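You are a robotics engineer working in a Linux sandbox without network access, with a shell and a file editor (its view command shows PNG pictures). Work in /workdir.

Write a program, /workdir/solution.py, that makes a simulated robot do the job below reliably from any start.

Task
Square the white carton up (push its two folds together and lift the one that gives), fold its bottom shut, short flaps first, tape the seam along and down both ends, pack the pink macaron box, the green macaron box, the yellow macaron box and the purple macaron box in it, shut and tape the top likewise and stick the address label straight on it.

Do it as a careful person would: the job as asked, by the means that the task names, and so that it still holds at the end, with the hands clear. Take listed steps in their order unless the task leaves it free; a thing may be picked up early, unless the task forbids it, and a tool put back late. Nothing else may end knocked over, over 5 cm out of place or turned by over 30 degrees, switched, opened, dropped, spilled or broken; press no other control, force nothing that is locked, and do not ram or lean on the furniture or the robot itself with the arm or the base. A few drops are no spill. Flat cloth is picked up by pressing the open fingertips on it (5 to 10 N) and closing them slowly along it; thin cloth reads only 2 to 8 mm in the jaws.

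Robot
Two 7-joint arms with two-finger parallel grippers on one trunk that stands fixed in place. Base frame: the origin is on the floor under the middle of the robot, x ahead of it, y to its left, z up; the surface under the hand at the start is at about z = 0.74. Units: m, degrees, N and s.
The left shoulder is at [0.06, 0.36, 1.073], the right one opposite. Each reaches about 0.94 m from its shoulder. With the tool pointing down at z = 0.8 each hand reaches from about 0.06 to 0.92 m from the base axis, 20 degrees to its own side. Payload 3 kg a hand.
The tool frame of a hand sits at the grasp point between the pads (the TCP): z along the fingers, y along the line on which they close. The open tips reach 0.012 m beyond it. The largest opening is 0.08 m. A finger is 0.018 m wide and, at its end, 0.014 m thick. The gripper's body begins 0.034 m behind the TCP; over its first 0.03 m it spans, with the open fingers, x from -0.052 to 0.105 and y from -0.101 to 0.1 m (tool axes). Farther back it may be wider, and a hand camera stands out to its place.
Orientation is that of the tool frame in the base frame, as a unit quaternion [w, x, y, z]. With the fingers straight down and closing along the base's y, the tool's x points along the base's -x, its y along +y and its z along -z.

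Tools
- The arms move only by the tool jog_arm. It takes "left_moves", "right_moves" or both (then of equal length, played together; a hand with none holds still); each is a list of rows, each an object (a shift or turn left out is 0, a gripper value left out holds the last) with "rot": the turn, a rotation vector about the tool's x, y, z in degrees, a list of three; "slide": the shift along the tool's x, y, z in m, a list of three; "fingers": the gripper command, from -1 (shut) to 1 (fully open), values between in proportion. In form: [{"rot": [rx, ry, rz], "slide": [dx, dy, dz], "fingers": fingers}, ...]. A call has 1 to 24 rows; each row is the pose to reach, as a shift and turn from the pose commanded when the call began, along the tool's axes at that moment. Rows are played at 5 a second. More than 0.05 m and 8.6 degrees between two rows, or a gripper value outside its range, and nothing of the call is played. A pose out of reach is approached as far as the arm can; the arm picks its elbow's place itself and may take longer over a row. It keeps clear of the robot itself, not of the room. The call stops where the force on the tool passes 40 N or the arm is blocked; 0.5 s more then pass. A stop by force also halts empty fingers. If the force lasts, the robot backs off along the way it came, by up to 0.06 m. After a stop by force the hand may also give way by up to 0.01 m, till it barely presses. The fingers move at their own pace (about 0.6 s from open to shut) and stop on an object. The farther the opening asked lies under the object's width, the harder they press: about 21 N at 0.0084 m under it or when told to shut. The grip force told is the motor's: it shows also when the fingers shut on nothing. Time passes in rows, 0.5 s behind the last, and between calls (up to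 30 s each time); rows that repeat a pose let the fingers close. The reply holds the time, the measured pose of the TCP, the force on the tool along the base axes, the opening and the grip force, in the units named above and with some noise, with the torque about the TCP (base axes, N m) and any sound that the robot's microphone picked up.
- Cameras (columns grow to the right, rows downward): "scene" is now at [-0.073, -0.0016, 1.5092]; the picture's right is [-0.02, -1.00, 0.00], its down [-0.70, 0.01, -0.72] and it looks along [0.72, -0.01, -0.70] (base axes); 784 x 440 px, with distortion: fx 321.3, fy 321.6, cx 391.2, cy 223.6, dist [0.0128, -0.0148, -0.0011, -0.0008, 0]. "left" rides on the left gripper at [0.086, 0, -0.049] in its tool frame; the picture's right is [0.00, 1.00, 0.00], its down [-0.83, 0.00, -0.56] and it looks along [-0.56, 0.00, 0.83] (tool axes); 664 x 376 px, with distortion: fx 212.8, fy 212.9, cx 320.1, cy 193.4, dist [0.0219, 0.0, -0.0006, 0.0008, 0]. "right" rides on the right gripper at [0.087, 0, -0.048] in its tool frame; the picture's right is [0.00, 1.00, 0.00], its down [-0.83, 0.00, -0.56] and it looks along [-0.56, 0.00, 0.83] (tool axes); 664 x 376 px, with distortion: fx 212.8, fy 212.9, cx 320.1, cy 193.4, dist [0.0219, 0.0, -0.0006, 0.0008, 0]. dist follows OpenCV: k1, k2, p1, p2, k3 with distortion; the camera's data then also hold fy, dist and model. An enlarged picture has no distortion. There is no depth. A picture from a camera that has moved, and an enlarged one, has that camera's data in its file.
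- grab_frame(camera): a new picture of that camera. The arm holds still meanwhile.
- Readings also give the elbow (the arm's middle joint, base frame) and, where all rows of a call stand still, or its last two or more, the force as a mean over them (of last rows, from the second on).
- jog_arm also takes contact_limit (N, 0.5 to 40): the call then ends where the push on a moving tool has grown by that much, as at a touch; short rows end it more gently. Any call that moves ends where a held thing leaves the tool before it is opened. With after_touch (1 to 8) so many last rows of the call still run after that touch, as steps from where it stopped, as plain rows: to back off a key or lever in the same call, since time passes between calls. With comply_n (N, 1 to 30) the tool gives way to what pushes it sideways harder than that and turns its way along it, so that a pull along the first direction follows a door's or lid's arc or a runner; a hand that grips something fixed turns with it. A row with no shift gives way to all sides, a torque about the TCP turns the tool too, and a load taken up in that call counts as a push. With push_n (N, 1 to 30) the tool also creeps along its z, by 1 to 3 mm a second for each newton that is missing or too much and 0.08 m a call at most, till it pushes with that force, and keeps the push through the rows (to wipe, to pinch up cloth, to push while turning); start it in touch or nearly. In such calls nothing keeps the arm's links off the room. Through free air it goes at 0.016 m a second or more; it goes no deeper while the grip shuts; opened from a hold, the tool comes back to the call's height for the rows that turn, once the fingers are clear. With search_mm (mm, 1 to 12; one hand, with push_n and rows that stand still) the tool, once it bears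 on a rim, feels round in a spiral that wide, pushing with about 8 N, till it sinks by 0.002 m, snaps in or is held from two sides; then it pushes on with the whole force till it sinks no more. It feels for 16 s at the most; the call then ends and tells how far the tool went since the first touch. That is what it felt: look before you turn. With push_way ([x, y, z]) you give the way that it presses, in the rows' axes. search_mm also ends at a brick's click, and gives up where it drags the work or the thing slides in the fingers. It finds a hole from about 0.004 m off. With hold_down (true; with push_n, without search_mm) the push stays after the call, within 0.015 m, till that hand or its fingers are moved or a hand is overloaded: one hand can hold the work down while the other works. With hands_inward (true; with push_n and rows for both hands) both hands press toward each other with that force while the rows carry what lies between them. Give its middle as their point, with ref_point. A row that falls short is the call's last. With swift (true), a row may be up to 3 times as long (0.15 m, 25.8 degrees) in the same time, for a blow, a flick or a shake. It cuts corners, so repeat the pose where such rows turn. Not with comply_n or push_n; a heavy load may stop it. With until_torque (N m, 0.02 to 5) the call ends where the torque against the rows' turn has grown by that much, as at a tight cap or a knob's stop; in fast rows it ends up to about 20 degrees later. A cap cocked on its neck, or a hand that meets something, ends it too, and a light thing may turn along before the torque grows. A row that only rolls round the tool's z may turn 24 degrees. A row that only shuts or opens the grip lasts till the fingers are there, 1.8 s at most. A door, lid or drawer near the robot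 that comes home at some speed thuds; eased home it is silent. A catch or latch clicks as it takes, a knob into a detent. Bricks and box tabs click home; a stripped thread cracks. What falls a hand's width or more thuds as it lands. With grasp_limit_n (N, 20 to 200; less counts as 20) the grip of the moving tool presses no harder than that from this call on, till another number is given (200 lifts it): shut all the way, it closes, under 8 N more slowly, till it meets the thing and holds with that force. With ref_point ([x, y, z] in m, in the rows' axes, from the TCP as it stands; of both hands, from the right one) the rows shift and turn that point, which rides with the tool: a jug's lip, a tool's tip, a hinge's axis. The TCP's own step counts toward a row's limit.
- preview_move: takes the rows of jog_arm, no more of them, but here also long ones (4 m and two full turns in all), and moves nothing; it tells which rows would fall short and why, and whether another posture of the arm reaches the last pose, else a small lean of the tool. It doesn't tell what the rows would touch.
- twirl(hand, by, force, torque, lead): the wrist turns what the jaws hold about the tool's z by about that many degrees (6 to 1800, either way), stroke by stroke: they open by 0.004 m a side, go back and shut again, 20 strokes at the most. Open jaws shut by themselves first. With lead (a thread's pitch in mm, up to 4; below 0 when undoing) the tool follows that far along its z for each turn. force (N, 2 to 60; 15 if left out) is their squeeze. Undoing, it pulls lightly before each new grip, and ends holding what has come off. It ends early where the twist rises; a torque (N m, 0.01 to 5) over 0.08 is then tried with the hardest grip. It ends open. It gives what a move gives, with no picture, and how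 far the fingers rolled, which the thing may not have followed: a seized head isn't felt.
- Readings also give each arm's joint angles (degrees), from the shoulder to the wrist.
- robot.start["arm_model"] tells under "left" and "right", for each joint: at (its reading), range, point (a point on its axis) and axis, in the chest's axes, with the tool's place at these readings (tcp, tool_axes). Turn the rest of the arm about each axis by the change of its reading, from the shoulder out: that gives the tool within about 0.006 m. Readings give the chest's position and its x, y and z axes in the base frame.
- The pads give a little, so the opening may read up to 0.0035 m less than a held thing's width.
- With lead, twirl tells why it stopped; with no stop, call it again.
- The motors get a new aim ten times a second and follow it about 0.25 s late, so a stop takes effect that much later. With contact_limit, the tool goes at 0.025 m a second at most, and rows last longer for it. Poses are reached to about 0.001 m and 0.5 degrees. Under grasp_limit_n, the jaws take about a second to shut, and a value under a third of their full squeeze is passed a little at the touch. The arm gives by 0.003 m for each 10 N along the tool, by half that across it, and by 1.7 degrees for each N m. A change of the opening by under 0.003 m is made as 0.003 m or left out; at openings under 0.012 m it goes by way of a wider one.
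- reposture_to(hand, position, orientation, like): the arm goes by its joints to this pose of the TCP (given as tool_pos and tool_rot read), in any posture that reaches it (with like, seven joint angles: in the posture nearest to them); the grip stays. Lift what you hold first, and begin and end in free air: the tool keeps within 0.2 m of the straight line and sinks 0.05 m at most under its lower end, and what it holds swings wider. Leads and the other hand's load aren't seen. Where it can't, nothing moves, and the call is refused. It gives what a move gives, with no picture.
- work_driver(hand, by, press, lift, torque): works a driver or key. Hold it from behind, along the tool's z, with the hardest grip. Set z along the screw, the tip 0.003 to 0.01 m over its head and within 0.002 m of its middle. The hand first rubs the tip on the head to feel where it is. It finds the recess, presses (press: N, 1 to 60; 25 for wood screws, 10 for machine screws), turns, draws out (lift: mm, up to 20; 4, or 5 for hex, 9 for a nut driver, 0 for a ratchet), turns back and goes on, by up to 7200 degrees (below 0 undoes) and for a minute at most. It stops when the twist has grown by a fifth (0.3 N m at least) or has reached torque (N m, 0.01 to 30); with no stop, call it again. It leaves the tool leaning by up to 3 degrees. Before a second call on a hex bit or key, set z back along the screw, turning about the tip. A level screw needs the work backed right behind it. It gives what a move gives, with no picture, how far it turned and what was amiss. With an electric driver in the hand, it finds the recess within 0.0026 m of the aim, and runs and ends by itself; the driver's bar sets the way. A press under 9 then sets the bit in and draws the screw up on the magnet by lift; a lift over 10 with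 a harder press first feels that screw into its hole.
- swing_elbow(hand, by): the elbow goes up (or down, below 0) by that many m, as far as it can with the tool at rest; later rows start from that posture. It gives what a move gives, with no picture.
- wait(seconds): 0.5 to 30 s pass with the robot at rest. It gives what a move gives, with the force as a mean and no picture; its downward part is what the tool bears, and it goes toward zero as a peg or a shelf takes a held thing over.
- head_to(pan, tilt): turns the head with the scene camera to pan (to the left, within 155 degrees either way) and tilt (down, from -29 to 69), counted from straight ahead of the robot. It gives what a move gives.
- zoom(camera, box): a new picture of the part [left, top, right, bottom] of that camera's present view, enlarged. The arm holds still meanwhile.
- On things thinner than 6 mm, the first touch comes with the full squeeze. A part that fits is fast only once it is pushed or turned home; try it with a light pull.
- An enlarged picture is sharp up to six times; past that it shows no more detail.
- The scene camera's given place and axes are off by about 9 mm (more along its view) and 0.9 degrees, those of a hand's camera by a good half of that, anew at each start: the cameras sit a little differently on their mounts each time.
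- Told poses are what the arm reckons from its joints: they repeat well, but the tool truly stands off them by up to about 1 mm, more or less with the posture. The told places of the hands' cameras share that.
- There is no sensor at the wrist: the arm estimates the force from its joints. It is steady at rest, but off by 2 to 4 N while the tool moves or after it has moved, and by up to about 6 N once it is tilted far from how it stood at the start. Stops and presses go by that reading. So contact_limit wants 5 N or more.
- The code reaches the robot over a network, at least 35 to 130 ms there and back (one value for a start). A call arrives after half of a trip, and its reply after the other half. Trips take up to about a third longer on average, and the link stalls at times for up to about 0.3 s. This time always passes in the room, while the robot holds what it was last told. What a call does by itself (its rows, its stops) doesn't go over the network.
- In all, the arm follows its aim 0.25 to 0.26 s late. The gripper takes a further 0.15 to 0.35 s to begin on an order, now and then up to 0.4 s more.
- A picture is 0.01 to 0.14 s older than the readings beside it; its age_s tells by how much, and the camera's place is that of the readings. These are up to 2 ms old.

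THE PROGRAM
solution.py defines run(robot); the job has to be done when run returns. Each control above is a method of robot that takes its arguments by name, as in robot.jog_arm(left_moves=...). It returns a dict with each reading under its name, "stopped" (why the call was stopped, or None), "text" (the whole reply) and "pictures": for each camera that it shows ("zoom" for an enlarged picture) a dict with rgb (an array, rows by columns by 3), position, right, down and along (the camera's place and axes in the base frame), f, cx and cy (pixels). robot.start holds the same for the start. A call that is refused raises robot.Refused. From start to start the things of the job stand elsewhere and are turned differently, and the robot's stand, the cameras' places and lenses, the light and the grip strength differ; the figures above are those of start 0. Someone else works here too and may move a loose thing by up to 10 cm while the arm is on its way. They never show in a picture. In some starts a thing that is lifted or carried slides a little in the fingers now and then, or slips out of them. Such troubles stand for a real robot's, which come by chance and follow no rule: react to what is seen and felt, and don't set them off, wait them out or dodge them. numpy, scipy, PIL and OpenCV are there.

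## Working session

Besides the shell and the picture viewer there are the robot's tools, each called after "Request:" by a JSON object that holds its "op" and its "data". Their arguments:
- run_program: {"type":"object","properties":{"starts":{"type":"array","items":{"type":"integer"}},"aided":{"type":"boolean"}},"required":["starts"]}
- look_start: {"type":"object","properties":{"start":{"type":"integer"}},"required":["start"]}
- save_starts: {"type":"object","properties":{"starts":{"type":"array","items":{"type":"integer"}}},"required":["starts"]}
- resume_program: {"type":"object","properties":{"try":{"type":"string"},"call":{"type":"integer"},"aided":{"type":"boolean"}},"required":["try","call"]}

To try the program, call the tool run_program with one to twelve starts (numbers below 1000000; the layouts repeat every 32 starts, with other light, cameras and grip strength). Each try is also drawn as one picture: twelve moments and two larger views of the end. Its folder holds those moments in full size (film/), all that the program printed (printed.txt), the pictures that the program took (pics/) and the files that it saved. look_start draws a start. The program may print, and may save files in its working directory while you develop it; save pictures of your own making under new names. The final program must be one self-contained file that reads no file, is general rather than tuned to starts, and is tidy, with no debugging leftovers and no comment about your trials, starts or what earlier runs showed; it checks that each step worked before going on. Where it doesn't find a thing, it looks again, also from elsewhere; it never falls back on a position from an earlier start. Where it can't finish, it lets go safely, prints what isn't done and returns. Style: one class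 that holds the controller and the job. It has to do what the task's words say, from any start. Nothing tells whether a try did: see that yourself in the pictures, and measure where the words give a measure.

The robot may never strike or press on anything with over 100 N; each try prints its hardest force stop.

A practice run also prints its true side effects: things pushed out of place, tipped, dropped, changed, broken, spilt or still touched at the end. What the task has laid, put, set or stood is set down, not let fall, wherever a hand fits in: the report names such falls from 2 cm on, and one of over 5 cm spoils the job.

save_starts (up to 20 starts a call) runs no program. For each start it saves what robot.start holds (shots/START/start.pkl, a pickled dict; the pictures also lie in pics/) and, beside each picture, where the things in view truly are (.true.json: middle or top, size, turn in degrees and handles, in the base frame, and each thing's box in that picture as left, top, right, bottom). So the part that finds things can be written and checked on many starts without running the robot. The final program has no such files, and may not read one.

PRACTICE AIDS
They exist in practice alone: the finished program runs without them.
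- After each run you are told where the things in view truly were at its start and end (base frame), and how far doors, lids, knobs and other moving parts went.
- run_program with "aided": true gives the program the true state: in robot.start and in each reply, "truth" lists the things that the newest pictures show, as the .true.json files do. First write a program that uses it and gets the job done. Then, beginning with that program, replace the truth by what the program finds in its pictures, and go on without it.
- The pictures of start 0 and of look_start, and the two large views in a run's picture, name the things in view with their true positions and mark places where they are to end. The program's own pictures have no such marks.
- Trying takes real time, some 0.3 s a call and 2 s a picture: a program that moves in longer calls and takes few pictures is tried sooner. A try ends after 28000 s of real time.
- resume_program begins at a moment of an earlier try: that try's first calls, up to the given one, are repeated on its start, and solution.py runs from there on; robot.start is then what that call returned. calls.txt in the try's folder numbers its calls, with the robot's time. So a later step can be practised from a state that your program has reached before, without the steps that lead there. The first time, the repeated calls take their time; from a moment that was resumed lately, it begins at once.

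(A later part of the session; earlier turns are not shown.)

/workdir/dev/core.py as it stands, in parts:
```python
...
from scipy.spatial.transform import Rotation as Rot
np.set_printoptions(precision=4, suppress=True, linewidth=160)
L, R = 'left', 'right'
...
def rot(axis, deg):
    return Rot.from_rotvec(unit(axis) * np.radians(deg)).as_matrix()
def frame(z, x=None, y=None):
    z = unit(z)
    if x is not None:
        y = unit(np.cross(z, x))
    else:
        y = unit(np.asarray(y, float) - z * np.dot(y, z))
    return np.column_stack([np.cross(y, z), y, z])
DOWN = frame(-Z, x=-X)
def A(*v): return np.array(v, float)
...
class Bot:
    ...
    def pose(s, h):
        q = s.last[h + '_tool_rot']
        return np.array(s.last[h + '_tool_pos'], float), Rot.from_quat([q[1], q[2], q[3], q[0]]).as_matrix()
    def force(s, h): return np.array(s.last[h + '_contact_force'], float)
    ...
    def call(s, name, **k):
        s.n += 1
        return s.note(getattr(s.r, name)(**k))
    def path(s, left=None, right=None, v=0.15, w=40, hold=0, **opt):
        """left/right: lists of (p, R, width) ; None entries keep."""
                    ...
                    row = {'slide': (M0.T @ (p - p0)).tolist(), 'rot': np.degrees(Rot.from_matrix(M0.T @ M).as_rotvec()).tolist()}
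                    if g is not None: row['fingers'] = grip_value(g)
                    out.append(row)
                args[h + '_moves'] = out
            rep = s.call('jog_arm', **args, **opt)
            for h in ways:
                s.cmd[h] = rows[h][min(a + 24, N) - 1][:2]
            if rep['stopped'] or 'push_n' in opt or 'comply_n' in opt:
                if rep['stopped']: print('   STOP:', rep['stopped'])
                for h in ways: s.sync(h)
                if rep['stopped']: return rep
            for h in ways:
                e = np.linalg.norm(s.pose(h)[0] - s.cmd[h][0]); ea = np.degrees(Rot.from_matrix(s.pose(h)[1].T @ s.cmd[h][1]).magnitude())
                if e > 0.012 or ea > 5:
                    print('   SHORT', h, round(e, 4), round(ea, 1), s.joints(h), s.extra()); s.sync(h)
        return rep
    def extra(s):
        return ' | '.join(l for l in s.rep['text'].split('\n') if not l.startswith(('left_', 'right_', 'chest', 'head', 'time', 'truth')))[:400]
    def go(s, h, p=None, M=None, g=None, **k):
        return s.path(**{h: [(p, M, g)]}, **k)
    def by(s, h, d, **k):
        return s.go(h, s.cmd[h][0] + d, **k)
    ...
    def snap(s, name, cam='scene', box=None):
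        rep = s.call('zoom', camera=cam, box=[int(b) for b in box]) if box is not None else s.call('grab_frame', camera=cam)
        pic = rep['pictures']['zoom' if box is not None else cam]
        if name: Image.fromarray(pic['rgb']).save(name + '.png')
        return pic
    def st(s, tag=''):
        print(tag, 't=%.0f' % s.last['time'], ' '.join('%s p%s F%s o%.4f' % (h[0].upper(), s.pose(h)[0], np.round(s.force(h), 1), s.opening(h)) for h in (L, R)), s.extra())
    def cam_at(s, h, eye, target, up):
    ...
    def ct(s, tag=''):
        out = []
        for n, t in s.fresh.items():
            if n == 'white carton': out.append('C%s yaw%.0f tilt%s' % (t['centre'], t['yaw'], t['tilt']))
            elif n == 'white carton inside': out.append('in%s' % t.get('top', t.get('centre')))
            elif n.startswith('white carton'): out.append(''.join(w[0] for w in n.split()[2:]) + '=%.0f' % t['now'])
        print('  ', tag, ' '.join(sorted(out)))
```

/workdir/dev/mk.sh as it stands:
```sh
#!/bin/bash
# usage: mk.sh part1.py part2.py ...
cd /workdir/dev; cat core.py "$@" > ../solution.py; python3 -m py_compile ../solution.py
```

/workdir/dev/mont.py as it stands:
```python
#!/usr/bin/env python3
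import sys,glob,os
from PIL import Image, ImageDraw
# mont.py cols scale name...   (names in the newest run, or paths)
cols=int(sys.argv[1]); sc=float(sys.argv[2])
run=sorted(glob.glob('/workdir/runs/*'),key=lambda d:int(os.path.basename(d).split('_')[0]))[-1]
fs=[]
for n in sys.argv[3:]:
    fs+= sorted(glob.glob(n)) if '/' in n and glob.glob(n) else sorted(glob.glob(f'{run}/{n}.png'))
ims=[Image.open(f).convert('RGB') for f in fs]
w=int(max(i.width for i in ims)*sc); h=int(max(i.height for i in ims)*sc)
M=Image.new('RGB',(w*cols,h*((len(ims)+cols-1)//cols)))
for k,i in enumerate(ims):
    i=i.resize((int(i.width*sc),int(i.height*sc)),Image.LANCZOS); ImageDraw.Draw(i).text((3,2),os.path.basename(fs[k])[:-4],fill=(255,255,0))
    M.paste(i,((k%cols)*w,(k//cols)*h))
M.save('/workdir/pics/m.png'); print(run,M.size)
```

Request:
{"op": "run_program", "data": {"starts": [12], "aided": true}}

```text
start 12: the program ran to its end; ended at 31 s after 25 calls; force stops 1, the hardest at 43 N; side effects: none; picture: runs/004_start12/film.png
truly, at the start (base frame, m): white carton middle [0.64, 0.111, 0.742], turned -92.0 degrees; pink macaron box middle [0.496, 0.338, 0.762], turned 34.0 degrees; white carton inside top [0.59, 0.113, 0.823], turned -92.0 degrees; green macaron box middle [0.671, 0.499, 0.762], turned 156.0 degrees; yellow macaron box middle [0.539, -0.418, 0.762], turned -178.0 degrees; purple macaron box middle [0.859, -0.394, 0.762], turned -66.0 degrees; address label middle [0.703, 0.334, 0.815], turned -100.0 degrees; white carton left bottom flap middle [0.549, 0.15, 0.748], turned to 0.0 degrees (shut 90.0, open 0.0); white carton front bottom flap middle [0.543, 0.115, 0.742], turned to 0.0 degrees (shut 90.0, open 0.0); red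 tape gun middle [0.608, -0.247, 0.769], turned -2.0 degrees; white carton left wall middle [0.641, 0.146, 0.748], turned to 2.0 degrees (shut 90.0, open 0.0); label feeder middle [0.729, 0.329, 0.777], turned -100.0 degrees; white carton back bottom flap middle [0.538, -0.045, 0.751], turned to 0.0 degrees (shut 90.0, open 0.0); white carton back wall middle [0.634, -0.049, 0.751], turned to 178.0 degrees (shut 90.0, open 0.0); white carton left top flap middle [0.733, 0.143, 0.748], turned to 0.0 degrees (shut 90.0, open 0.0); white carton front top flap middle [0.736, 0.107, 0.742], turned to 0.0 degrees (shut 90.0, open 0.0)
truly, at the end (base frame, m): white carton middle [0.632, 0.111, 0.742], turned -92.0 degrees; pink macaron box middle [0.496, 0.338, 0.762], turned 34.0 degrees; white carton inside top [0.582, 0.113, 0.823], turned -92.0 degrees; green macaron box middle [0.671, 0.499, 0.762], turned 156.0 degrees; yellow macaron box middle [0.539, -0.418, 0.762], turned -178.0 degrees; purple macaron box middle [0.859, -0.394, 0.762], turned -66.0 degrees; address label middle [0.703, 0.334, 0.815], turned -100.0 degrees; white carton left wall middle [0.633, 0.146, 0.748], turned to 2.0 degrees (shut 90.0, open 0.0); white carton left top flap middle [0.726, 0.142, 0.748], turned to 0.0 degrees (shut 90.0, open 0.0); white carton left bottom flap middle [0.541, 0.149, 0.748], turned to 0.3 degrees (shut 90.0, open 0.0); label feeder middle [0.729, 0.329, 0.777], turned -100.0 degrees; white carton right wall middle [0.625, -0.084, 0.745], turned to 2.0 degrees (shut 90.0, open 0.0); red tape gun middle [0.614, -0.254, 0.769], turned -4.0 degrees; white carton back wall middle [0.626, -0.049, 0.751], turned to 178.0 degrees (shut 90.0, open 0.0); white carton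 front top flap middle [0.728, 0.107, 0.742], turned to 0.0 degrees (shut 90.0, open 0.0); white carton front bottom flap middle [0.536, 0.114, 0.742], turned to 0.0 degrees (shut 90.0, open 0.0)
truly, parts that move: white carton left bottom flap turns from 90 (shut) to 0 (open) degrees: 0 at the start, 0 to 0.3 on the way, 0.3 at the end; white carton front bottom flap turns from 90 (shut) to 0 (open) degrees: 0 at the start, 0 to 0 on the way, 0 at the end; white carton left wall turns from 90 (shut) to 0 (open) degrees: 2 at the start, 2 to 2 on the way, 2 at the end; white carton back bottom flap turns from 90 (shut) to 0 (open) degrees: 0 at the start, 0 to 0.2 on the way, 0.2 at the end; white carton back wall turns from 90 (shut) to 0 (open) degrees: 178 at the start, 178 to 178 on the way, 178 at the end; white carton left top flap turns from 90 (shut) to 0 (open) degrees: 0 at the start, 0 to 0 on the way, 0 at the end; white carton front top flap turns from 90 (shut) to 0 (open) degrees: 0 at the start, 0 to 0 on the way, 0 at the end; white carton back top flap turns from 90 (shut) to 0 (open) degrees: 0 at the start, 0 to 0 on the way, 0 at the end
0000 R p[ 0.6288 -0.164   0.7993] F[0.9 0.2 0.1] o0.0000 left joints allow a turn about the tool's z of: [170.0, -230.0] | right joints allow a turn about the tool's z of: [220.0, -170.0] | stops so far: 1, the hardest at 43 N
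    C[0.632, 0.111, 0.742] yaw-92 tilt0 btf=0 bw=178 fbf=0 ftf=0 in[0.582, 0.113, 0.823] lbf=0 ltf=0 lw=2
    C[0.632, 0.111, 0.742] yaw-92 tilt0 btf=0 bw=178 fbf=0 ftf=0 in[0.582, 0.113, 0.823] lbf=0 ltf=0 lw=2
th6 t=26 L p[0.6366 0.2279 0.7799] F[-0.9  1.  -1.1] o0.0000 R p[ 0.6289 -0.1625  0.8099] F[ 1.8 -1.   0.6] o0.0000 right joints allow a turn about the tool's z of: [220.0, -170.0] | stops so far: 1, the hardest at 43 N
    C[0.632, 0.111, 0.742] yaw-92 tilt0 btf=0 bw=178 fbf=0 ftf=0 in[0.582, 0.113, 0.823] lbf=0 ltf=0 lw=2
th10 t=27 L p[0.6367 0.2279 0.7799] F[-0.9  1.  -1.1] o0.0000 R p[ 0.6288 -0.1607  0.8211] F[1.  0.4 0.7] o0.0000 right joints allow a turn about the tool's z of: [220.0, -170.0] | stops so far: 1, the hardest at 43 N
    C[0.632, 0.111, 0.742] yaw-92 tilt0 btf=0 bw=178 fbf=0 ftf=0 in[0.582, 0.113, 0.823] lbf=0 ltf=0 lw=2
th15 t=28 L p[0.6366 0.2279 0.7799] F[-1.   1.  -1.1] o0.0000 R p[ 0.6287 -0.1585  0.8343] F[ 1.4  1.  -0.3] o0.0000 right joints allow a turn about the tool's z of: [220.0, -170.0] | stops so far: 1, the hardest at 43 N
    C[0.632, 0.111, 0.742] yaw-92 tilt0 btf=0 bw=178 fbf=0 ftf=0 in[0.582, 0.113, 0.823] lbf=0 ltf=0 lw=2
th20 t=29 L p[0.6366 0.2278 0.78  ] F[-1.   1.  -1.1] o0.0000 R p[ 0.6289 -0.1542  0.8484] F[-0.1  1.3 -0.9] o0.0000 right joints allow a turn about the tool's z of: [220.0, -170.0] | stops so far: 1, the hardest at 43 N
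    C[0.632, 0.111, 0.742] yaw-92 tilt0 btf=0 bw=178 fbf=0 ftf=0 in[0.582, 0.113, 0.823] lbf=0 ltf=0 lw=2
th25 t=30 L p[0.6366 0.2278 0.7799] F[-1.  1. -1.] o0.0000 R p[ 0.6289 -0.1487  0.8607] F[ 0.7  0.3 -0.5] o0.0000 right joints allow a turn about the tool's z of: [220.0, -170.0] | stops so far: 1, the hardest at 43 N
    C[0.632, 0.111, 0.742] yaw-92 tilt0 btf=0 bw=178 fbf=0 ftf=0 in[0.582, 0.113, 0.823] lbf=0 ltf=0 lw=2
th30 t=31 L p[0.6367 0.2278 0.7799] F[-0.9  1.  -1.1] o0.0000 R p[ 0.6293 -0.1424  0.8733] F[ 0.4  1.4 -1.1] o0.0000 right joints allow a turn about the tool's z of: [220.0, -170.0] | stops so far: 1, the hardest at 43 N
    C[0.632, 0.111, 0.742] yaw-92 tilt0 btf=0 bw=178 fbf=0 ftf=0 in[0.582, 0.113, 0.823] lbf=0 ltf=0 lw=2
    C[0.632, 0.111, 0.742] yaw-92 tilt0 btf=0 bw=178 fbf=0 ftf=0 in[0.582, 0.113, 0.823] lbf=0 ltf=0 lw=2
```

```bash
cd /workdir/dev; cat > pr.sh <<'EOF'
#!/bin/bash
d=$(ls -d /workdir/runs/* | sort -t/ -k4 -n | tail -1); echo $d; sed -e "s/\(left\|right\) joints allow a turn about the tool's z of: \[[^]]*\]//g" $d/printed.txt | cut -c1-${1:-260}
EOF
chmod +x pr.sh; ./pr.sh; ./mont.py 2 1 'a?'
```

```text
/workdir/runs/004_start12
   start C[0.64, 0.111, 0.742] yaw-92 tilt0 bbf=0 bw=178 fbf=0 ftf=0 in[0.59, 0.113, 0.823] lbf=0 ltf=0 lw=2
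dict_keys([]) True
 t=4 L p[0.6394 0.1497 0.7998] F[-0.2 -1.4 -0.5] o0.0000 R p[ 0.6298 -0.0901  0.8007] F[1.5 1.6 1.3] o0.0000  | 
[  1.1  37.3  19.  111.  -20.1  35.  -57.1] [  7.   39.   18.9 107.5 -20.3  36.9 -51.8]
   STOP: stopped in row 9 (left hand): the force on the tool changed by as much as was asked; the commanded pose now lies on the row's line, as far along as the tool got
left t=7 L p[0.6395 0.1503 0.7621] F[ 0.  -1.1  0.4] o0.0000 R p[ 0.6296 -0.0902  0.8004] F[0.8 0.5 0.4] o0.0000  | stopped in row 9 (left hand): the force on the tool changed by as much as was asked; the commanded pose now lies on the row's line, as far along
   STOP: stopped in row 8 (right hand): the force on the tool changed by as much as was asked; the commanded pose now lies on the row's line, as far along as the tool got
right t=9 L p[0.6396 0.1502 0.7622] F[-0.7 -1.5  0.8] o0.0000 R p[ 0.63   -0.0911  0.7652] F[1.1 2.4 1.1] o0.0000  | stopped in row 8 (right hand): the force on the tool changed by as much as was asked; the commanded pose now lies on the row's line, as far alo
 t=10 L p[0.6396 0.1502 0.7622] F[-0.8 -1.5  0.8] o0.0000 R p[ 0.6299 -0.09    0.7652] F[1.  1.7 0.7] o0.0000 
slid t=13 L p[0.5495 0.1496 0.7624] F[-0.5 -0.3 -1.3] o0.0000 R p[ 0.5395 -0.0901  0.7651] F[0.5 0.4 1.2] o0.0000  | 
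    C[0.632, 0.111, 0.742] yaw-92 tilt0 bbf=0 btf=0 bw=178 fbf=0 ftf=0 in[0.582, 0.113, 0.823] lbf=0 ltf=0 lw=2
[0.636  0.2259 0.74  ] [ 0.6224 -0.1638  0.74  ]
   STOP: stopped in row 12 (right hand): the force on the tool passed its limit at 43 N (the readings are from after the stop); the commanded pose is now the measured one
down t=17 L p[0.6375 0.2436 0.779 ] F[-1.2 -0.7 -0.3] o0.0000 R p[ 0.6284 -0.1793  0.7997] F[2.7 1.8 2.1] o0.0001  |  | stops so far: 1, the hardest at 43 N | stopped in row 12 (right hand): the force on the tool passed its limit at 43 N (the readings are from
    C[0.632, 0.111, 0.742] yaw-92 tilt0 btf=0 bw=178 fbf=0 ftf=0 in[0.582, 0.113, 0.823] lbf=0 ltf=0 lw=2
push0 t=18 L p[0.6374 0.2415 0.78  ] F[-1.4 -0.2 -0.3] o0.0000 R p[ 0.6283 -0.1786  0.7997] F[ 1.8 -1.3  4. ] o0.0000  |  | stops so far: 1, the hardest at 43 N
    C[0.632, 0.111, 0.742] yaw-92 tilt0 btf=0 bw=178 fbf=0 ftf=0 in[0.582, 0.113, 0.823] lbf=0 ltf=0 lw=2
push1 t=19 L p[0.6374 0.24   0.7802] F[-1.4  0.1 -0.2] o0.0000 R p[ 0.6283 -0.1767  0.7996] F[ 1.8 -2.5  2.6] o0.0000  |  | stops so far: 1, the hardest at 43 N
    C[0.632, 0.111, 0.742] yaw-92 tilt0 btf=0 bw=178 fbf=0 ftf=0 in[0.582, 0.113, 0.823] lbf=0 ltf=0 lw=2
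push2 t=20 L p[0.6373 0.2379 0.78  ] F[-1.6  0.6 -0.2] o0.0000 R p[ 0.6274 -0.1739  0.7993] F[ 1.9 -1.1  3.3] o0.0000  |  | stops so far: 1, the hardest at 43 N
    C[0.632, 0.111, 0.742] yaw-92 tilt0 btf=0 bw=178 fbf=0 ftf=0 in[0.582, 0.113, 0.823] lbf=0 ltf=0 lw=2
push3 t=21 L p[0.6371 0.2359 0.78  ] F[-1.3  0.4 -0.5] o0.0000 R p[ 0.6286 -0.1716  0.7989] F[ 0.9  0.4 -0.5] o0.0000  |  | stops so far: 1, the hardest at 43 N
    C[0.632, 0.111, 0.742] yaw-92 tilt0 btf=0 bw=178 fbf=0 ftf=0 in[0.582, 0.113, 0.823] lbf=0 ltf=0 lw=2
push4 t=22 L p[0.6369 0.234  0.7802] F[-1.2  0.7 -0.5] o0.0000 R p[ 0.6284 -0.1695  0.799 ] F[ 1.1 -0.8  0.5] o0.0000  |  | stops so far: 1, the hardest at 43 N
    C[0.632, 0.111, 0.742] yaw-92 tilt0 btf=0 bw=178 fbf=0 ftf=0 in[0.582, 0.113, 0.823] lbf=0 ltf=0 lw=2
push5 t=23 L p[0.637  0.2319 0.7799] F[-1.1  0.9 -0.6] o0.0000 R p[ 0.6286 -0.1673  0.799 ] F[ 0.8 -0.4 -0.3] o0.0000  |  | stops so far: 1, the hardest at 43 N
    C[0.632, 0.111, 0.742] yaw-92 tilt0 btf=0 bw=178 fbf=0 ftf=0 in[0.582, 0.113, 0.823] lbf=0 ltf=0 lw=2
push6 t=24 L p[0.6368 0.23   0.7801] F[-0.9  0.5 -0.7] o0.0000 R p[ 0.6286 -0.1653  0.799 ] F[ 1.  -0.4 -0.2] o0.0000  |  | stops so far: 1, the hardest at 43 N
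    C[0.632, 0.111, 0.742] yaw-92 tilt0 btf=0 bw=178 fbf=0 ftf=0 in[0.582, 0.113, 0.823] lbf=0 ltf=0 lw=2
push7 t=24 L p[0.6367 0.228  0.7799] F[-0.9  1.1 -1.1] o0.0000 R p[ 0.6288 -0.164   0.7993] F[0.9 0.2 0.1] o0.0000  |  | stops so far: 1, the hardest at 43 N
    C[0.632, 0.111, 0.742] yaw-92 tilt0 btf=0 bw=178 fbf=0 ftf=0 in[0.582, 0.113, 0.823] lbf=0 ltf=0 lw=2
    C[0.632, 0.111, 0.742] yaw-92 tilt0 btf=0 bw=178 fbf=0 ftf=0 in[0.582, 0.113, 0.823] lbf=0 ltf=0 lw=2
th6 t=26 L p[0.6366 0.2279 0.7799] F[-0.9  1.  -1.1] o0.0000 R p[ 0.6289 -0.1625  0.8099] F[ 1.8 -1.   0.6] o0.0000  | stops so far: 1, the hardest at 43 N
    C[0.632, 0.111, 0.742] yaw-92 tilt0 btf=0 bw=178 fbf=0 ftf=0 in[0.582, 0.113, 0.823] lbf=0 ltf=0 lw=2
th10 t=27 L p[0.6367 0.2279 0.7799] F[-0.9  1.  -1.1] o0.0000 R p[ 0.6288 -0.1607  0.8211] F[1.  0.4 0.7] o0.0000  | stops so far: 1, the hardest at 43 N
    C[0.632, 0.111, 0.742] yaw-92 tilt0 btf=0 bw=178 fbf=0 ftf=0 in[0.582, 0.113, 0.823] lbf=0 ltf=0 lw=2
th15 t=28 L p[0.6366 0.2279 0.7799] F[-1.   1.  -1.1] o0.0000 R p[ 0.6287 -0.1585  0.8343] F[ 1.4  1.  -0.3] o0.0000  | stops so far: 1, the hardest at 43 N
    C[0.632, 0.111, 0.742] yaw-92 tilt0 btf=0 bw=178 fbf=0 ftf=0 in[0.582, 0.113, 0.823] lbf=0 ltf=0 lw=2
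th20 t=29 L p[0.6366 0.2278 0.78  ] F[-1.   1.  -1.1] o0.0000 R p[ 0.6289 -0.1542  0.8484] F[-0.1  1.3 -0.9] o0.0000  | stops so far: 1, the hardest at 43 N
    C[0.632, 0.111, 0.742] yaw-92 tilt0 btf=0 bw=178 fbf=0 ftf=0 in[0.582, 0.113, 0.823] lbf=0 ltf=0 lw=2
th25 t=30 L p[0.6366 0.2278 0.7799] F[-1.  1. -1.] o0.0000 R p[ 0.6289 -0.1487  0.8607] F[ 0.7  0.3 -0.5] o0.0000  | stops so far: 1, the hardest at 43 N
    C[0.632, 0.111, 0.742] yaw-92 tilt0 btf=0 bw=178 fbf=0 ftf=0 in[0.582, 0.113, 0.823] lbf=0 ltf=0 lw=2
th30 t=31 L p[0.6367 0.2278 0.7799] F[-0.9  1.  -1.1] o0.0000 R p[ 0.6293 -0.1424  0.8733] F[ 0.4  1.4 -1.1] o0.0000  | stops so far: 1, the hardest at 43 N
    C[0.632, 0.111, 0.742] yaw-92 tilt0 btf=0 bw=178 fbf=0 ftf=0 in[0.582, 0.113, 0.823] lbf=0 ltf=0 lw=2
    C[0.632, 0.111, 0.742] yaw-92 tilt0 btf=0 bw=178 fbf=0 ftf=0 in[0.582, 0.113, 0.823] lbf=0 ltf=0 lw=2
/workdir/runs/004_start12 (1568, 880)
```

```bash
cd /workdir/dev; python3 - <<'EOF'
s=open('core.py').read()
s=s.replace("np.set_printoptions","""import time, re
_T0 = time.time()
def print(*a):
    with open('log.txt', 'a') as f: f.write(' '.join(str(x) for x in a) + '\\n')
np.set_printoptions""",1)
s=s.replace("""('left_', 'right_', 'chest', 'head', 'time', 'truth')))[:400]""","""('left_', 'right_', 'chest', 'head', 'time', 'truth', 'left joints', 'right joints', 'stop')))[:300]""")
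s=s.replace("""'t=%.0f' % s.last['time']""","""'#%d t=%.0f/%.0f' % (s.n, s.last['time'], time.time() - _T0)""")
s=s.replace("print('   STOP:', rep['stopped'])","print('   STOP:', rep['stopped'][:100])")
open('core.py','w').write(s)
EOF
cat > pr.sh <<'EOF'
#!/bin/bash
d=$(ls -d /workdir/runs/* | sort -t/ -k4 -n | tail -1); echo $d; cat $d/log.txt $d/printed.txt | cut -c1-${1:-260}
EOF
cat > e2.py <<'EOF'
def run(robot):
    b = Bot(robot)
    ML = frame(-Z, x=Y); MR = frame(-Z, x=-Y)
    b.path(left=[(A(.60,.15,1.0),DOWN,0),(A(.64,.15,.78),ML,0)], right=[(A(.60,-.09,1.0),DOWN,0),(A(.63,-.09,.78),MR,0)],v=.24)
    b.path(left=[(A(.64,.15,.760),)], right=[(A(.63,-.09,.763),)],v=.04); b.st()
    b.path(left=[(b.cmd[L][0]+A(-.10,0,0),)], right=[(b.cmd[R][0]+A(-.10,0,0),)], v=.08); b.st('slid')
    b.path(left=[(b.cmd[L][0]+A(0,0,.05),)], right=[(b.cmd[R][0]+A(0,0,.05),)]); b.st()
    b.snap('a0'); b.ct(); b.st()
    T=b.truth['white carton']; a=rot(Z,T['yaw'])@X; c=np.array(T['centre']); c[2]=.74
    lf=c-a*.115; rf=c+a*.275
    print(lf,rf)
    b.path(left=[(lf-a*.018+Z*.07,),(lf-a*.018+Z*.014,)], right=[(rf+a*.018+Z*.07,),(rf+a*.018+Z*.014,)],v=.08); b.st('down')
    for k in range(8):
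        b.path(left=[(b.cmd[L][0]+a*.002,)], right=[(b.cmd[R][0]-a*.002,)],v=.02); b.st('push%d'%k); b.ct()
        if b.force(R)@a>9: break
    b.snap('a2'); b.ct()
    p0=b.cmd[R][0]
    for th in (6,10,15,20,25,30):
        t=np.radians(th); t0=np.radians(2)
        b.go(R,p0+a*.16*(np.cos(t)-np.cos(t0))+Z*.16*(np.sin(t)-np.sin(t0)),v=.04); b.st('th%d'%th); b.ct()
    b.snap('a3'); b.ct()
EOF
./mk.sh e2.py
```

```text
(no output)
```

Request:
{"op": "run_program", "data": {"starts": [12], "aided": true}}

```text
start 12: the program ran to its end; ended at 24 s after 21 calls; force stops 0; side effects: pc carton is still touched; pc carton right is still touched; pc carton left is still touched; picture: runs/005_start12/film.png
truly, at the start (base frame, m): white carton middle [0.64, 0.111, 0.742], turned -92.0 degrees; pink macaron box middle [0.496, 0.338, 0.762], turned 34.0 degrees; white carton inside top [0.59, 0.113, 0.823], turned -92.0 degrees; green macaron box middle [0.671, 0.499, 0.762], turned 156.0 degrees; yellow macaron box middle [0.539, -0.418, 0.762], turned -178.0 degrees; purple macaron box middle [0.859, -0.394, 0.762], turned -66.0 degrees; address label middle [0.703, 0.334, 0.815], turned -100.0 degrees; white carton left bottom flap middle [0.549, 0.15, 0.748], turned to 0.0 degrees (shut 90.0, open 0.0); white carton front bottom flap middle [0.543, 0.115, 0.742], turned to 0.0 degrees (shut 90.0, open 0.0); red tape gun middle [0.608, -0.247, 0.769], turned -2.0 degrees; white carton left wall middle [0.641, 0.146, 0.748], turned to 2.0 degrees (shut 90.0, open 0.0); label feeder middle [0.729, 0.329, 0.777], turned -100.0 degrees; white carton back bottom flap middle [0.538, -0.045, 0.751], turned to 0.0 degrees (shut 90.0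, open 0.0); white carton back wall middle [0.634, -0.049, 0.751], turned to 178.0 degrees (shut 90.0, open 0.0); white carton left top flap middle [0.733, 0.143, 0.748], turned to 0.0 degrees (shut 90.0, open 0.0); white carton front top flap middle [0.736, 0.107, 0.742], turned to 0.0 degrees (shut 90.0, open 0.0)
truly, at the end (base frame, m): white carton middle [0.542, 0.119, 0.764], turned -92.0 degrees; pink macaron box middle [0.496, 0.338, 0.762], turned 34.0 degrees; white carton inside top [0.493, 0.136, 0.844], turned -92.0 degrees; green macaron box middle [0.671, 0.499, 0.762], turned 156.0 degrees; yellow macaron box middle [0.539, -0.418, 0.762], turned -178.0 degrees; purple macaron box middle [0.859, -0.394, 0.762], turned -66.0 degrees; address label middle [0.703, 0.334, 0.815], turned -100.0 degrees; white carton left wall middle [0.543, 0.154, 0.764], turned to 2.0 degrees (shut 90.0, open 0.0); white carton right wall middle [0.536, -0.072, 0.804], turned to 2.0 degrees (shut 90.0, open 0.0); white carton back wall middle [0.537, -0.036, 0.804], turned to 178.0 degrees (shut 90.0, open 0.0); white carton left bottom flap middle [0.451, 0.157, 0.764], turned to 0.0 degrees (shut 90.0, open 0.0); white carton left top flap middle [0.636, 0.151, 0.764], turned to 0.0 degrees (shut 90.0, open 0.0); white carton right top flap middle [0.628, -0.075, 0.804], turned to -0.0 degrees (shut 90.0, open 0.0); white carton right bottom flap middle [0.443, -0.069, 0.804], turned to -0.0 degrees (shut 90.0, open 0.0); red tape gun middle [0.608, -0.247, 0.769], turned -2.0 degrees; white carton front bottom flap middle [0.446, 0.122, 0.764], turned to 0.0 degrees (shut 90.0, open 0.0)
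truly, parts that move: white carton left bottom flap turns from 90 (shut) to 0 (open) degrees: 0 at the start, 0 to 0 on the way, 0 at the end; white carton front bottom flap turns from 90 (shut) to 0 (open) degrees: 0 at the start, 0 to 0 on the way, 0 at the end; white carton left wall turns from 90 (shut) to 0 (open) degrees: 2 at the start, 2 to 2 on the way, 2 at the end; white carton back bottom flap turns from 90 (shut) to 0 (open) degrees: 0 at the start, 0 to 0 on the way, 0 at the end; white carton back wall turns from 90 (shut) to 0 (open) degrees: 178 at the start, 178 to 178 on the way, 178 at the end; white carton left top flap turns from 90 (shut) to 0 (open) degrees: 0 at the start, 0 to 0 on the way, 0 at the end; white carton front top flap turns from 90 (shut) to 0 (open) degrees: 0 at the start, 0 to 0.1 on the way, 0.1 at the end; white carton back top flap turns from 90 (shut) to 0 (open) degrees: 0 at the start, 0 to 0 on the way, 0 at the end
```

```bash
cd /workdir/dev; ./pr.sh; ./mont.py 2 1 'a[23]'
```

```text
/workdir/runs/005_start12
 #2 t=5/8 L p[0.6398 0.1495 0.7621] F[-2.  -0.7  5. ] o0.0000 R p[ 0.6299 -0.0896  0.765 ] F[ 0.2 -0.1  3.9] o0.0000 
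slid #3 t=7/14 L p[0.5412 0.1497 0.762 ] F[0.6 0.  3.6] o0.0000 R p[ 0.5303 -0.0896  0.7651] F[3.2 0.6 4.3] o0.0000 
 #4 t=8/15 L p[0.5399 0.1501 0.809 ] F[-0.4 -2.   0.3] o0.0000 R p[ 0.5294 -0.0898  0.8123] F[ 2.   0.7 -1.2] o0.0000 
    C[0.541, 0.111, 0.742] yaw-92 tilt0 bbf=0 btf=0 bw=178 fbf=0 ftf=0 in[0.492, 0.113, 0.823] lbf=0 ltf=0 lw=2
 #5 t=8/17 L p[0.5399 0.1501 0.809 ] F[-0.4 -2.   0.3] o0.0000 R p[ 0.5294 -0.0898  0.8123] F[ 2.   0.7 -1.2] o0.0000 taken
[0.545  0.2259 0.74  ] [ 0.5314 -0.1638  0.74  ]
down #6 t=11/21 L p[0.5454 0.2434 0.7539] F[-1.5 -1.2  1.4] o0.0000 R p[ 0.5317 -0.1808  0.7563] F[0.8 2.  6. ] o0.0000 
push0 #7 t=12/22 L p[0.5452 0.2422 0.7542] F[-1.4 -1.1  1. ] o0.0000 R p[ 0.5316 -0.1794  0.7559] F[1.5 1.2 5. ] o0.0000 
    C[0.541, 0.111, 0.742] yaw-92 tilt0 bbf=0 btf=0 bw=178 fbf=0 ftf=0 in[0.492, 0.113, 0.823] lbf=0 ltf=0 lw=2
push1 #8 t=13/24 L p[0.5451 0.2399 0.754 ] F[-1.3 -0.6  0.8] o0.0000 R p[ 0.5318 -0.1778  0.7553] F[ 1.7 -0.2  3.5] o0.0000 
    C[0.541, 0.111, 0.742] yaw-92 tilt0 bbf=0 btf=0 bw=178 fbf=0 ftf=0 in[0.492, 0.113, 0.823] lbf=0 ltf=0 lw=2
push2 #9 t=14/25 L p[0.545  0.2379 0.7542] F[-1.2 -0.3  0.9] o0.0000 R p[ 0.5309 -0.1756  0.7546] F[ 1.6 -0.1  1.3] o0.0000 
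    C[0.541, 0.111, 0.742] yaw-92 tilt0 bbf=0 btf=0 bw=178 fbf=0 ftf=0 in[0.492, 0.113, 0.823] lbf=0 ltf=0 lw=2
push3 #10 t=15/28 L p[0.5449 0.2358 0.7542] F[-0.7 -0.8  0.2] o0.0000 R p[ 0.5309 -0.1736  0.754 ] F[ 0.8 -0.7  0.9] o0.0000 
    C[0.541, 0.111, 0.742] yaw-92 tilt0 bbf=0 btf=0 bw=178 fbf=0 ftf=0 in[0.492, 0.113, 0.823] lbf=0 ltf=0 lw=2
push4 #11 t=16/29 L p[0.5448 0.235  0.754 ] F[-0.3  2.4  0.8] o0.0000 R p[ 0.5312 -0.1731  0.7545] F[ 1.2 -3.8  0.9] o0.0000 
    C[0.541, 0.111, 0.742] yaw-92 tilt0 bbf=0 btf=0 bw=178 fbf=0 ftf=0 in[0.492, 0.113, 0.823] lbf=0 ltf=0 lw=2
push5 #12 t=16/32 L p[0.5447 0.2348 0.754 ] F[-0.6  5.6  1.5] o0.0000 R p[ 0.5316 -0.1731  0.7546] F[ 2.1 -7.3  0.3] o0.0000 
    C[0.541, 0.111, 0.742] yaw-92 tilt0 bbf=0 btf=0 bw=178 fbf=0 ftf=0 in[0.492, 0.112, 0.823] lbf=0 ltf=0 lw=2
push6 #13 t=17/34 L p[0.5446 0.235  0.754 ] F[-0.5 11.2  2.1] o0.0000 R p[ 0.5319 -0.1726  0.7542] F[  2.6 -11.1   2.3] o0.0000 
    C[0.541, 0.111, 0.742] yaw-92 tilt0 bbf=0 btf=0 bw=178 fbf=0 ftf=0 in[0.492, 0.113, 0.823] lbf=0 ltf=0 lw=2
    C[0.541, 0.111, 0.742] yaw-92 tilt0 bbf=0 btf=0 bw=178 fbf=0 ftf=0 in[0.492, 0.113, 0.824] lbf=0 ltf=0 lw=2
th6 #15 t=19/39 L p[0.5445 0.2353 0.754 ] F[-0.5 11.7  1.8] o0.0000 R p[ 0.5308 -0.1721  0.7638] F[  2.4 -10.9  -0.7] o0.0000 
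    C[0.541, 0.111, 0.745] yaw-92 tilt1 bbf=0 btf=0 bw=178 fbf=0 ftf=0 in[0.491, 0.115, 0.826] lbf=0 ltf=0 lw=2
th10 #16 t=20/42 L p[0.5446 0.2355 0.754 ] F[-0.5 12.5  2. ] o0.0000 R p[ 0.5315 -0.1714  0.7749] F[  1.  -12.3  -0.5] o0.0000 
    C[0.541, 0.112, 0.748] yaw-92 tilt3 bbf=0 btf=0 bw=178 fbf=0 ftf=0 in[0.492, 0.118, 0.829] lbf=0 ltf=0 lw=2
th15 #17 t=21/45 L p[0.5447 0.2365 0.754 ] F[ 0.  14.5  1. ] o0.0000 R p[ 0.5319 -0.1694  0.7889] F[  0.7 -14.4   0.9] o0.0000 
    C[0.541, 0.113, 0.752] yaw-92 tilt5 bbf=0 btf=0 bw=178 fbf=0 ftf=0 in[0.492, 0.122, 0.833] lbf=0 ltf=0 lw=2
th20 #18 t=22/48 L p[0.5444 0.2377 0.7541] F[-0.3 17.9  1.8] o0.0000 R p[ 0.5324 -0.1663  0.8033] F[  1.3 -19.5   1.7] o0.0000 
    C[0.541, 0.114, 0.756] yaw-92 tilt7 bbf=0 btf=0 bw=178 fbf=0 ftf=0 in[0.492, 0.126, 0.837] lbf=0 ltf=0 lw=2
th25 #19 t=23/50 L p[0.5448 0.2392 0.754 ] F[-0.1 21.   1.6] o0.0000 R p[ 0.5325 -0.1628  0.8164] F[  0.8 -23.6   1.9] o0.0000 
    C[0.542, 0.116, 0.76] yaw-92 tilt9 bbf=0 btf=0 bw=178 fbf=0 ftf=0 in[0.492, 0.131, 0.841] lbf=0 ltf=0 lw=2
   SHORT right 0.0122 1.1 [ -0.8  21.1  22.1 133.6 -18.   28.2 -53.2] 
th30 #20 t=24/54 L p[0.5448 0.2408 0.7541] F[ 0.1 24.5  2.7] o0.0000 R p[ 0.5334 -0.1586  0.8293] F[  1.  -29.9   6.6] o0.0000 
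    C[0.542, 0.118, 0.764] yaw-92 tilt11 bbf=0 btf=0 bw=178 fbf=0 ftf=0 in[0.493, 0.136, 0.844] lbf=0 ltf=0 lw=2
    C[0.542, 0.119, 0.764] yaw-92 tilt11 bbf=0 btf=0 bw=178 fbf=0 ftf=0 in[0.493, 0.136, 0.844] lbf=0 ltf=0 lw=2
/workdir/runs/005_start12 (1568, 440)
```

```bash
cd /workdir/dev; python3 - <<'EOF'
s=open('core.py').read()
s=s.replace("+ '=%.0f' % t['now'])","+ '=%.1f' % t['now'])")
open('core.py','w').write(s)
EOF
cat > e3.py <<'EOF'
def run(robot):
    b = Bot(robot)
    ML = frame(-Z, x=Y); MR = frame(-Z, x=-Y)
    b.snap(None); b.ct(); b.st()
    def folds():
        T=b.truth['white carton']; a=rot(Z,T['yaw'])@X; c=np.array(T['centre']); c[2]=.74
        return c-a*.115, c+a*.275, a
    def opened(): return b.fresh.get('white carton left wall',{'now':2})['now']>3
    lf,rf,a=folds()
    b.path(left=[(lf-a*.018+Z*.07,),(lf-a*.018+Z*.014,)], right=[(rf+a*.018+Z*.07,),(rf+a*.016+Z*.014,)],v=.08); b.st('down')
    b.snap('f0','scene',[400,235,450,265])
    b.snap(None)
    for d in (.008,.004,.003,.003,.002,.002,.001):
        b.path(left=[(b.cmd[L][0]+a*d,)], right=[(b.cmd[R][0]-a*d,)],v=.02); b.st('push'); b.ct()
        if b.force(R)@a>30 or opened(): break
    for k in range(4):
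        b.by(L,Z*.004,v=.02); b.st('liftL'); b.ct()
    b.snap('f1','scene',[280,200,450,290])
EOF
./mk.sh e3.py
```

```text
(no output)
```

Request:
{"op": "resume_program", "data": {"try": "005_start12", "call": 4, "aided": true}}

```text
start 12: the program ran to its end; ended at 20 s after 14 calls; force stops 0; side effects: pc carton is still touched; pc carton right is still touched; pc carton back is still touched; pc carton left is still touched; picture: runs/006_start12/film.png
truly, at the start (base frame, m): white carton middle [0.64, 0.111, 0.742], turned -92.0 degrees; pink macaron box middle [0.496, 0.338, 0.762], turned 34.0 degrees; white carton inside top [0.59, 0.113, 0.823], turned -92.0 degrees; green macaron box middle [0.671, 0.499, 0.762], turned 156.0 degrees; yellow macaron box middle [0.539, -0.418, 0.762], turned -178.0 degrees; purple macaron box middle [0.859, -0.394, 0.762], turned -66.0 degrees; address label middle [0.703, 0.334, 0.815], turned -100.0 degrees; white carton left bottom flap middle [0.549, 0.15, 0.748], turned to 0.0 degrees (shut 90.0, open 0.0); white carton front bottom flap middle [0.543, 0.115, 0.742], turned to 0.0 degrees (shut 90.0, open 0.0); red tape gun middle [0.608, -0.247, 0.769], turned -2.0 degrees; white carton left wall middle [0.641, 0.146, 0.748], turned to 2.0 degrees (shut 90.0, open 0.0); label feeder middle [0.729, 0.329, 0.777], turned -100.0 degrees; white carton back bottom flap middle [0.538, -0.045, 0.751], turned to 0.0 degrees (shut 90.0, open 0.0); white carton back wall middle [0.634, -0.049, 0.751], turned to 178.0 degrees (shut 90.0, open 0.0); white carton left top flap middle [0.733, 0.143, 0.748], turned to 0.0 degrees (shut 90.0, open 0.0); white carton front top flap middle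 [0.736, 0.107, 0.742], turned to 0.0 degrees (shut 90.0, open 0.0)
truly, at the end (base frame, m): white carton middle [0.542, 0.111, 0.749], turned -92.0 degrees; pink macaron box middle [0.496, 0.338, 0.762], turned 34.0 degrees; white carton inside top [0.492, 0.108, 0.831], turned -92.0 degrees; green macaron box middle [0.671, 0.499, 0.762], turned 156.0 degrees; yellow macaron box middle [0.539, -0.418, 0.762], turned -178.0 degrees; purple macaron box middle [0.859, -0.394, 0.762], turned -66.0 degrees; address label middle [0.703, 0.334, 0.815], turned -100.0 degrees; white carton left wall middle [0.543, 0.146, 0.762], turned to 4.6 degrees (shut 90.0, open 0.0); white carton right wall middle [0.535, -0.084, 0.743], turned to 4.6 degrees (shut 90.0, open 0.0); white carton back wall middle [0.536, -0.049, 0.756], turned to 175.4 degrees (shut 90.0, open 0.0); red tape gun middle [0.609, -0.249, 0.769], turned -2.0 degrees; white carton right top flap middle [0.627, -0.087, 0.743], turned to 0.0 degrees (shut 90.0, open 0.0); white carton left bottom flap middle [0.451, 0.149, 0.762], turned to 0.0 degrees (shut 90.0, open 0.0); white carton left top flap middle [0.635, 0.143, 0.762], turned to 0.0 degrees (shut 90.0, open 0.0); white carton right bottom flap middle [0.442, -0.08, 0.743], turned to -0.0 degrees (shut 90.0, open 0.0); white carton back top flap middle [0.632, -0.052, 0.756], turned to 0.0 degrees (shut 90.0, open 0.0)
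truly, parts that move: white carton left bottom flap turns from 90 (shut) to 0 (open) degrees: 0 at the start, 0 to 0 on the way, 0 at the end; white carton front bottom flap turns from 90 (shut) to 0 (open) degrees: 0 at the start, 0 to 0 on the way, 0 at the end; white carton left wall turns from 90 (shut) to 0 (open) degrees: 2 at the start, 2 to 4.6 on the way, 4.6 at the end; white carton back bottom flap turns from 90 (shut) to 0 (open) degrees: 0 at the start, 0 to 0 on the way, 0 at the end; white carton back wall turns from 90 (shut) to 0 (open) degrees: 178 at the start, 175.4 to 178 on the way, 175.4 at the end; white carton left top flap turns from 90 (shut) to 0 (open) degrees: 0 at the start, 0 to 0 on the way, 0 at the end; white carton front top flap turns from 90 (shut) to 0 (open) degrees: 0 at the start, 0 to 0.1 on the way, 0.1 at the end; white carton back top flap turns from 90 (shut) to 0 (open) degrees: 0 at the start, 0 to 0 on the way, 0 at the end
```

```bash
cd /workdir/dev; ./pr.sh; ./mont.py 2 1 'f?'
```

```text
/workdir/runs/006_start12
    C[0.541, 0.111, 0.742] yaw-92 tilt0 bbf=0.0 btf=0.0 bw=178.0 fbf=0.0 ftf=0.1 in[0.492, 0.113, 0.823] lbf=0.0 ltf=0.0 lw=2.0
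 #1 t=8/16 L p[0.5399 0.1501 0.8092] F[-0.4 -2.   0.3] o0.0000 R p[ 0.5294 -0.0898  0.8126] F[ 2.   0.7 -1.2] o0.0000 taken
down #2 t=11/20 L p[0.5454 0.2436 0.7546] F[-2.  -1.1  1.3] o0.0000 R p[ 0.5324 -0.1797  0.7568] F[1.9 1.8 5.3] o0.0000 
push #5 t=13/26 L p[0.5455 0.2361 0.7547] F[-2.   0.2 -0.4] o0.0000 R p[ 0.5318 -0.1727  0.7551] F[ 0.9 -0.7  1.8] o0.0000 
    C[0.541, 0.112, 0.742] yaw-92 tilt0 bbf=0.0 btf=0.0 bw=178.0 fbf=0.0 ftf=0.1 in[0.491, 0.113, 0.823] lbf=0.0 ltf=0.0 lw=2.0
push #6 t=14/29 L p[0.5455 0.2356 0.755 ] F[-2.1  8.3  1.9] o0.0000 R p[ 0.5319 -0.1726  0.7551] F[  0.2 -10.6   3.6] o0.0000 
    C[0.541, 0.111, 0.742] yaw-92 tilt0 bbf=0.0 btf=0.0 bw=178.0 fbf=0.0 ftf=0.1 in[0.492, 0.113, 0.824] lbf=0.0 ltf=0.0 lw=2.0
push #7 t=15/31 L p[0.5453 0.2356 0.755 ] F[-2.2 15.8  1.2] o0.0000 R p[ 0.5327 -0.1722  0.7554] F[  1.  -18.1   2. ] o0.0000 
    C[0.541, 0.111, 0.742] yaw-92 tilt0 bbf=0.0 btf=0.0 bw=178.0 fbf=0.0 ftf=0.1 in[0.492, 0.113, 0.824] lbf=0.0 ltf=0.0 lw=2.0
push #8 t=16/34 L p[0.545  0.2354 0.7548] F[-2.5 22.9  1.7] o0.0000 R p[ 0.5329 -0.1722  0.7555] F[  0.3 -25.4   3. ] o0.0000 
    C[0.541, 0.111, 0.742] yaw-92 tilt0 bbf=0.0 btf=0.0 bw=178.0 fbf=0.0 ftf=0.1 in[0.491, 0.113, 0.824] lbf=0.0 ltf=0.0 lw=2.0
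   SHORT right 0.0124 1.1 [  3.6  31.5  14.7 131.6 -25.1  19.7 -49.2] 
push #9 t=16/36 L p[0.5454 0.2354 0.755 ] F[-2.9 28.1  4. ] o0.0000 R p[ 0.5331 -0.1721  0.7553] F[ -1.2 -30.4   5.9] o0.0000 
    C[0.541, 0.111, 0.742] yaw-92 tilt0 bbf=0.0 btf=0.0 bw=178.0 fbf=0.0 ftf=0.1 in[0.492, 0.113, 0.824] lbf=0.0 ltf=0.0 lw=2.0
liftL #10 t=17/39 L p[0.5453 0.2353 0.758 ] F[-2.3 27.5 -0.1] o0.0000 R p[ 0.5331 -0.172   0.7534] F[  1.7 -29.    0.8] o0.0000 
    C[0.541, 0.111, 0.743] yaw-92 tilt1 bbf=0.0 btf=0.0 bw=178.0 fbf=0.0 ftf=0.1 in[0.492, 0.112, 0.825] lbf=0.0 ltf=0.0 lw=2.0
liftL #11 t=18/42 L p[0.5458 0.2353 0.7617] F[-2.4 26.6 -0.8] o0.0000 R p[ 0.5329 -0.1721  0.7524] F[  0.9 -28.4  -0.8] o0.0000 
    C[0.541, 0.112, 0.745] yaw-92 tilt2 bbf=0.0 btf=0.0 bw=177.4 fbf=0.0 ftf=0.1 in[0.492, 0.111, 0.827] lbf=0.0 ltf=0.0 lw=2.6
liftL #12 t=19/45 L p[0.5459 0.2352 0.7656] F[-2.1 26.3 -0.6] o0.0000 R p[ 0.5329 -0.1721  0.7524] F[  0.7 -28.2  -0.9] o0.0000 
    C[0.542, 0.112, 0.747] yaw-92 tilt3 bbf=0.0 btf=0.0 bw=176.4 fbf=0.0 ftf=0.1 in[0.492, 0.109, 0.829] lbf=0.0 ltf=0.0 lw=3.6
liftL #13 t=20/47 L p[0.546  0.2349 0.7699] F[-2.5 27.2 -0.2] o0.0000 R p[ 0.5328 -0.1721  0.7524] F[  0.7 -28.4  -0.9] o0.0000 
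    C[0.542, 0.111, 0.749] yaw-92 tilt4 bbf=0.0 btf=0.0 bw=175.4 fbf=0.0 ftf=0.1 in[0.492, 0.108, 0.831] lbf=0.0 ltf=0.0 lw=4.6
/workdir/runs/006_start12 (1568, 443)
```

```bash
cd /workdir/dev; cat > e3.py <<'EOF'
def run(robot):
    b = Bot(robot)
    b.snap(None); b.ct(); b.st()
    a=rot(Z,-92.)@X
    b.cmd[L]=(b.cmd[L][0]+a*.008,b.cmd[L][1])
    p0=b.pose(L)[0]; t0=np.radians(4.6)
    for th,pre in ((7,.008),(10,.006),(14,.005),(18,.004),(22,.003),(26,.002),(30,.002)):
        t=np.radians(th)
        b.go(L,p0-a*.23*(np.cos(t)-np.cos(t0))+Z*.23*(np.sin(t)-np.sin(t0))+a*pre,v=.04); b.st('th%d'%th); b.ct()
    b.snap('f1','scene',[280,170,450,290])
    b.by(L,-a*.05,v=.03); b.st('rel'); b.ct()
    b.call('wait',seconds=3); b.ct()
    b.snap('f2','scene',[280,170,450,290])
EOF
./mk.sh e3.py
```

```text
(no output)
```

Request:
{"op": "resume_program", "data": {"try": "006_start12", "call": 17, "aided": true}}

```text
start 12: the program ran to its end; ended at 34 s after 12 calls; force stops 0; side effects: none; picture: runs/007_start12/film.png
truly, at the start (base frame, m): white carton middle [0.64, 0.111, 0.742], turned -92.0 degrees; pink macaron box middle [0.496, 0.338, 0.762], turned 34.0 degrees; white carton inside top [0.59, 0.113, 0.823], turned -92.0 degrees; green macaron box middle [0.671, 0.499, 0.762], turned 156.0 degrees; yellow macaron box middle [0.539, -0.418, 0.762], turned -178.0 degrees; purple macaron box middle [0.859, -0.394, 0.762], turned -66.0 degrees; address label middle [0.703, 0.334, 0.815], turned -100.0 degrees; white carton left bottom flap middle [0.549, 0.15, 0.748], turned to 0.0 degrees (shut 90.0, open 0.0); white carton front bottom flap middle [0.543, 0.115, 0.742], turned to 0.0 degrees (shut 90.0, open 0.0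); red tape gun middle [0.608, -0.247, 0.769], turned -2.0 degrees; white carton left wall middle [0.641, 0.146, 0.748], turned to 2.0 degrees (shut 90.0, open 0.0); label feeder middle [0.729, 0.329, 0.777], turned -100.0 degrees; white carton back bottom flap middle [0.538, -0.045, 0.751], turned to 0.0 degrees (shut 90.0, open 0.0); white carton back wall middle [0.634, -0.049, 0.751], turned to 178.0 degrees (shut 90.0, open 0.0); white carton left top flap middle [0.733, 0.143, 0.748], turned to 0.0 degrees (shut 90.0, open 0.0); white carton front top flap middle [0.736, 0.107, 0.742], turned to 0.0 degrees (shut 90.0, open 0.0)
truly, at the end (base frame, m): white carton middle [0.541, 0.127, 0.742], turned -92.0 degrees; pink macaron box middle [0.496, 0.338, 0.762], turned 34.0 degrees; white carton inside top [0.491, 0.129, 0.824], turned -92.0 degrees; green macaron box middle [0.671, 0.499, 0.762], turned 156.0 degrees; yellow macaron box middle [0.539, -0.418, 0.762], turned -178.0 degrees; purple macaron box middle [0.859, -0.394, 0.762], turned -66.0 degrees; address label middle [0.703, 0.334, 0.815], turned -100.0 degrees; white carton right wall middle [0.534, -0.067, 0.751], turned to 6.9 degrees (shut 90.0, open 0.0); white carton back wall middle [0.535, -0.031, 0.765], turned to 173.1 degrees (shut 90.0, open 0.0); white carton right top flap middle [0.626, -0.07, 0.751], turned to 0.0 degrees (shut 90.0, open 0.0); white carton right bottom flap middle [0.442, -0.064, 0.751], turned to 0.0 degrees (shut 90.0, open 0.0); red tape gun middle [0.609, -0.249, 0.769], turned -2.0 degrees; white carton left wall middle [0.542, 0.163, 0.755], turned to 6.9 degrees (shut 90.0, open 0.0); white carton back top flap middle [0.631, -0.034, 0.765], turned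 to 0.0 degrees (shut 90.0, open 0.0); white carton back bottom flap middle [0.439, -0.028, 0.765], turned to 0.0 degrees (shut 90.0, open 0.0); white carton left top flap middle [0.634, 0.16, 0.755], turned to 0.3 degrees (shut 90.0, open 0.0)
truly, parts that move: white carton left bottom flap turns from 90 (shut) to 0 (open) degrees: 0 at the start, 0 to 0.3 on the way, 0.3 at the end; white carton front bottom flap turns from 90 (shut) to 0 (open) degrees: 0 at the start, 0 to 0 on the way, 0 at the end; white carton left wall turns from 90 (shut) to 0 (open) degrees: 2 at the start, 2 to 31.2 on the way, 6.9 at the end; white carton back bottom flap turns from 90 (shut) to 0 (open) degrees: 0 at the start, 0 to 0 on the way, 0 at the end; white carton back wall turns from 90 (shut) to 0 (open) degrees: 178 at the start, 148.8 to 178 on the way, 173.1 at the end; white carton left top flap turns from 90 (shut) to 0 (open) degrees: 0 at the start, 0 to 0.3 on the way, 0.3 at the end; white carton front top flap turns from 90 (shut) to 0 (open) degrees: 0 at the start, 0 to 0.1 on the way, -0 at the end; white carton back top flap turns from 90 (shut) to 0 (open) degrees: 0 at the start, 0 to 0 on the way, 0 at the end
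```

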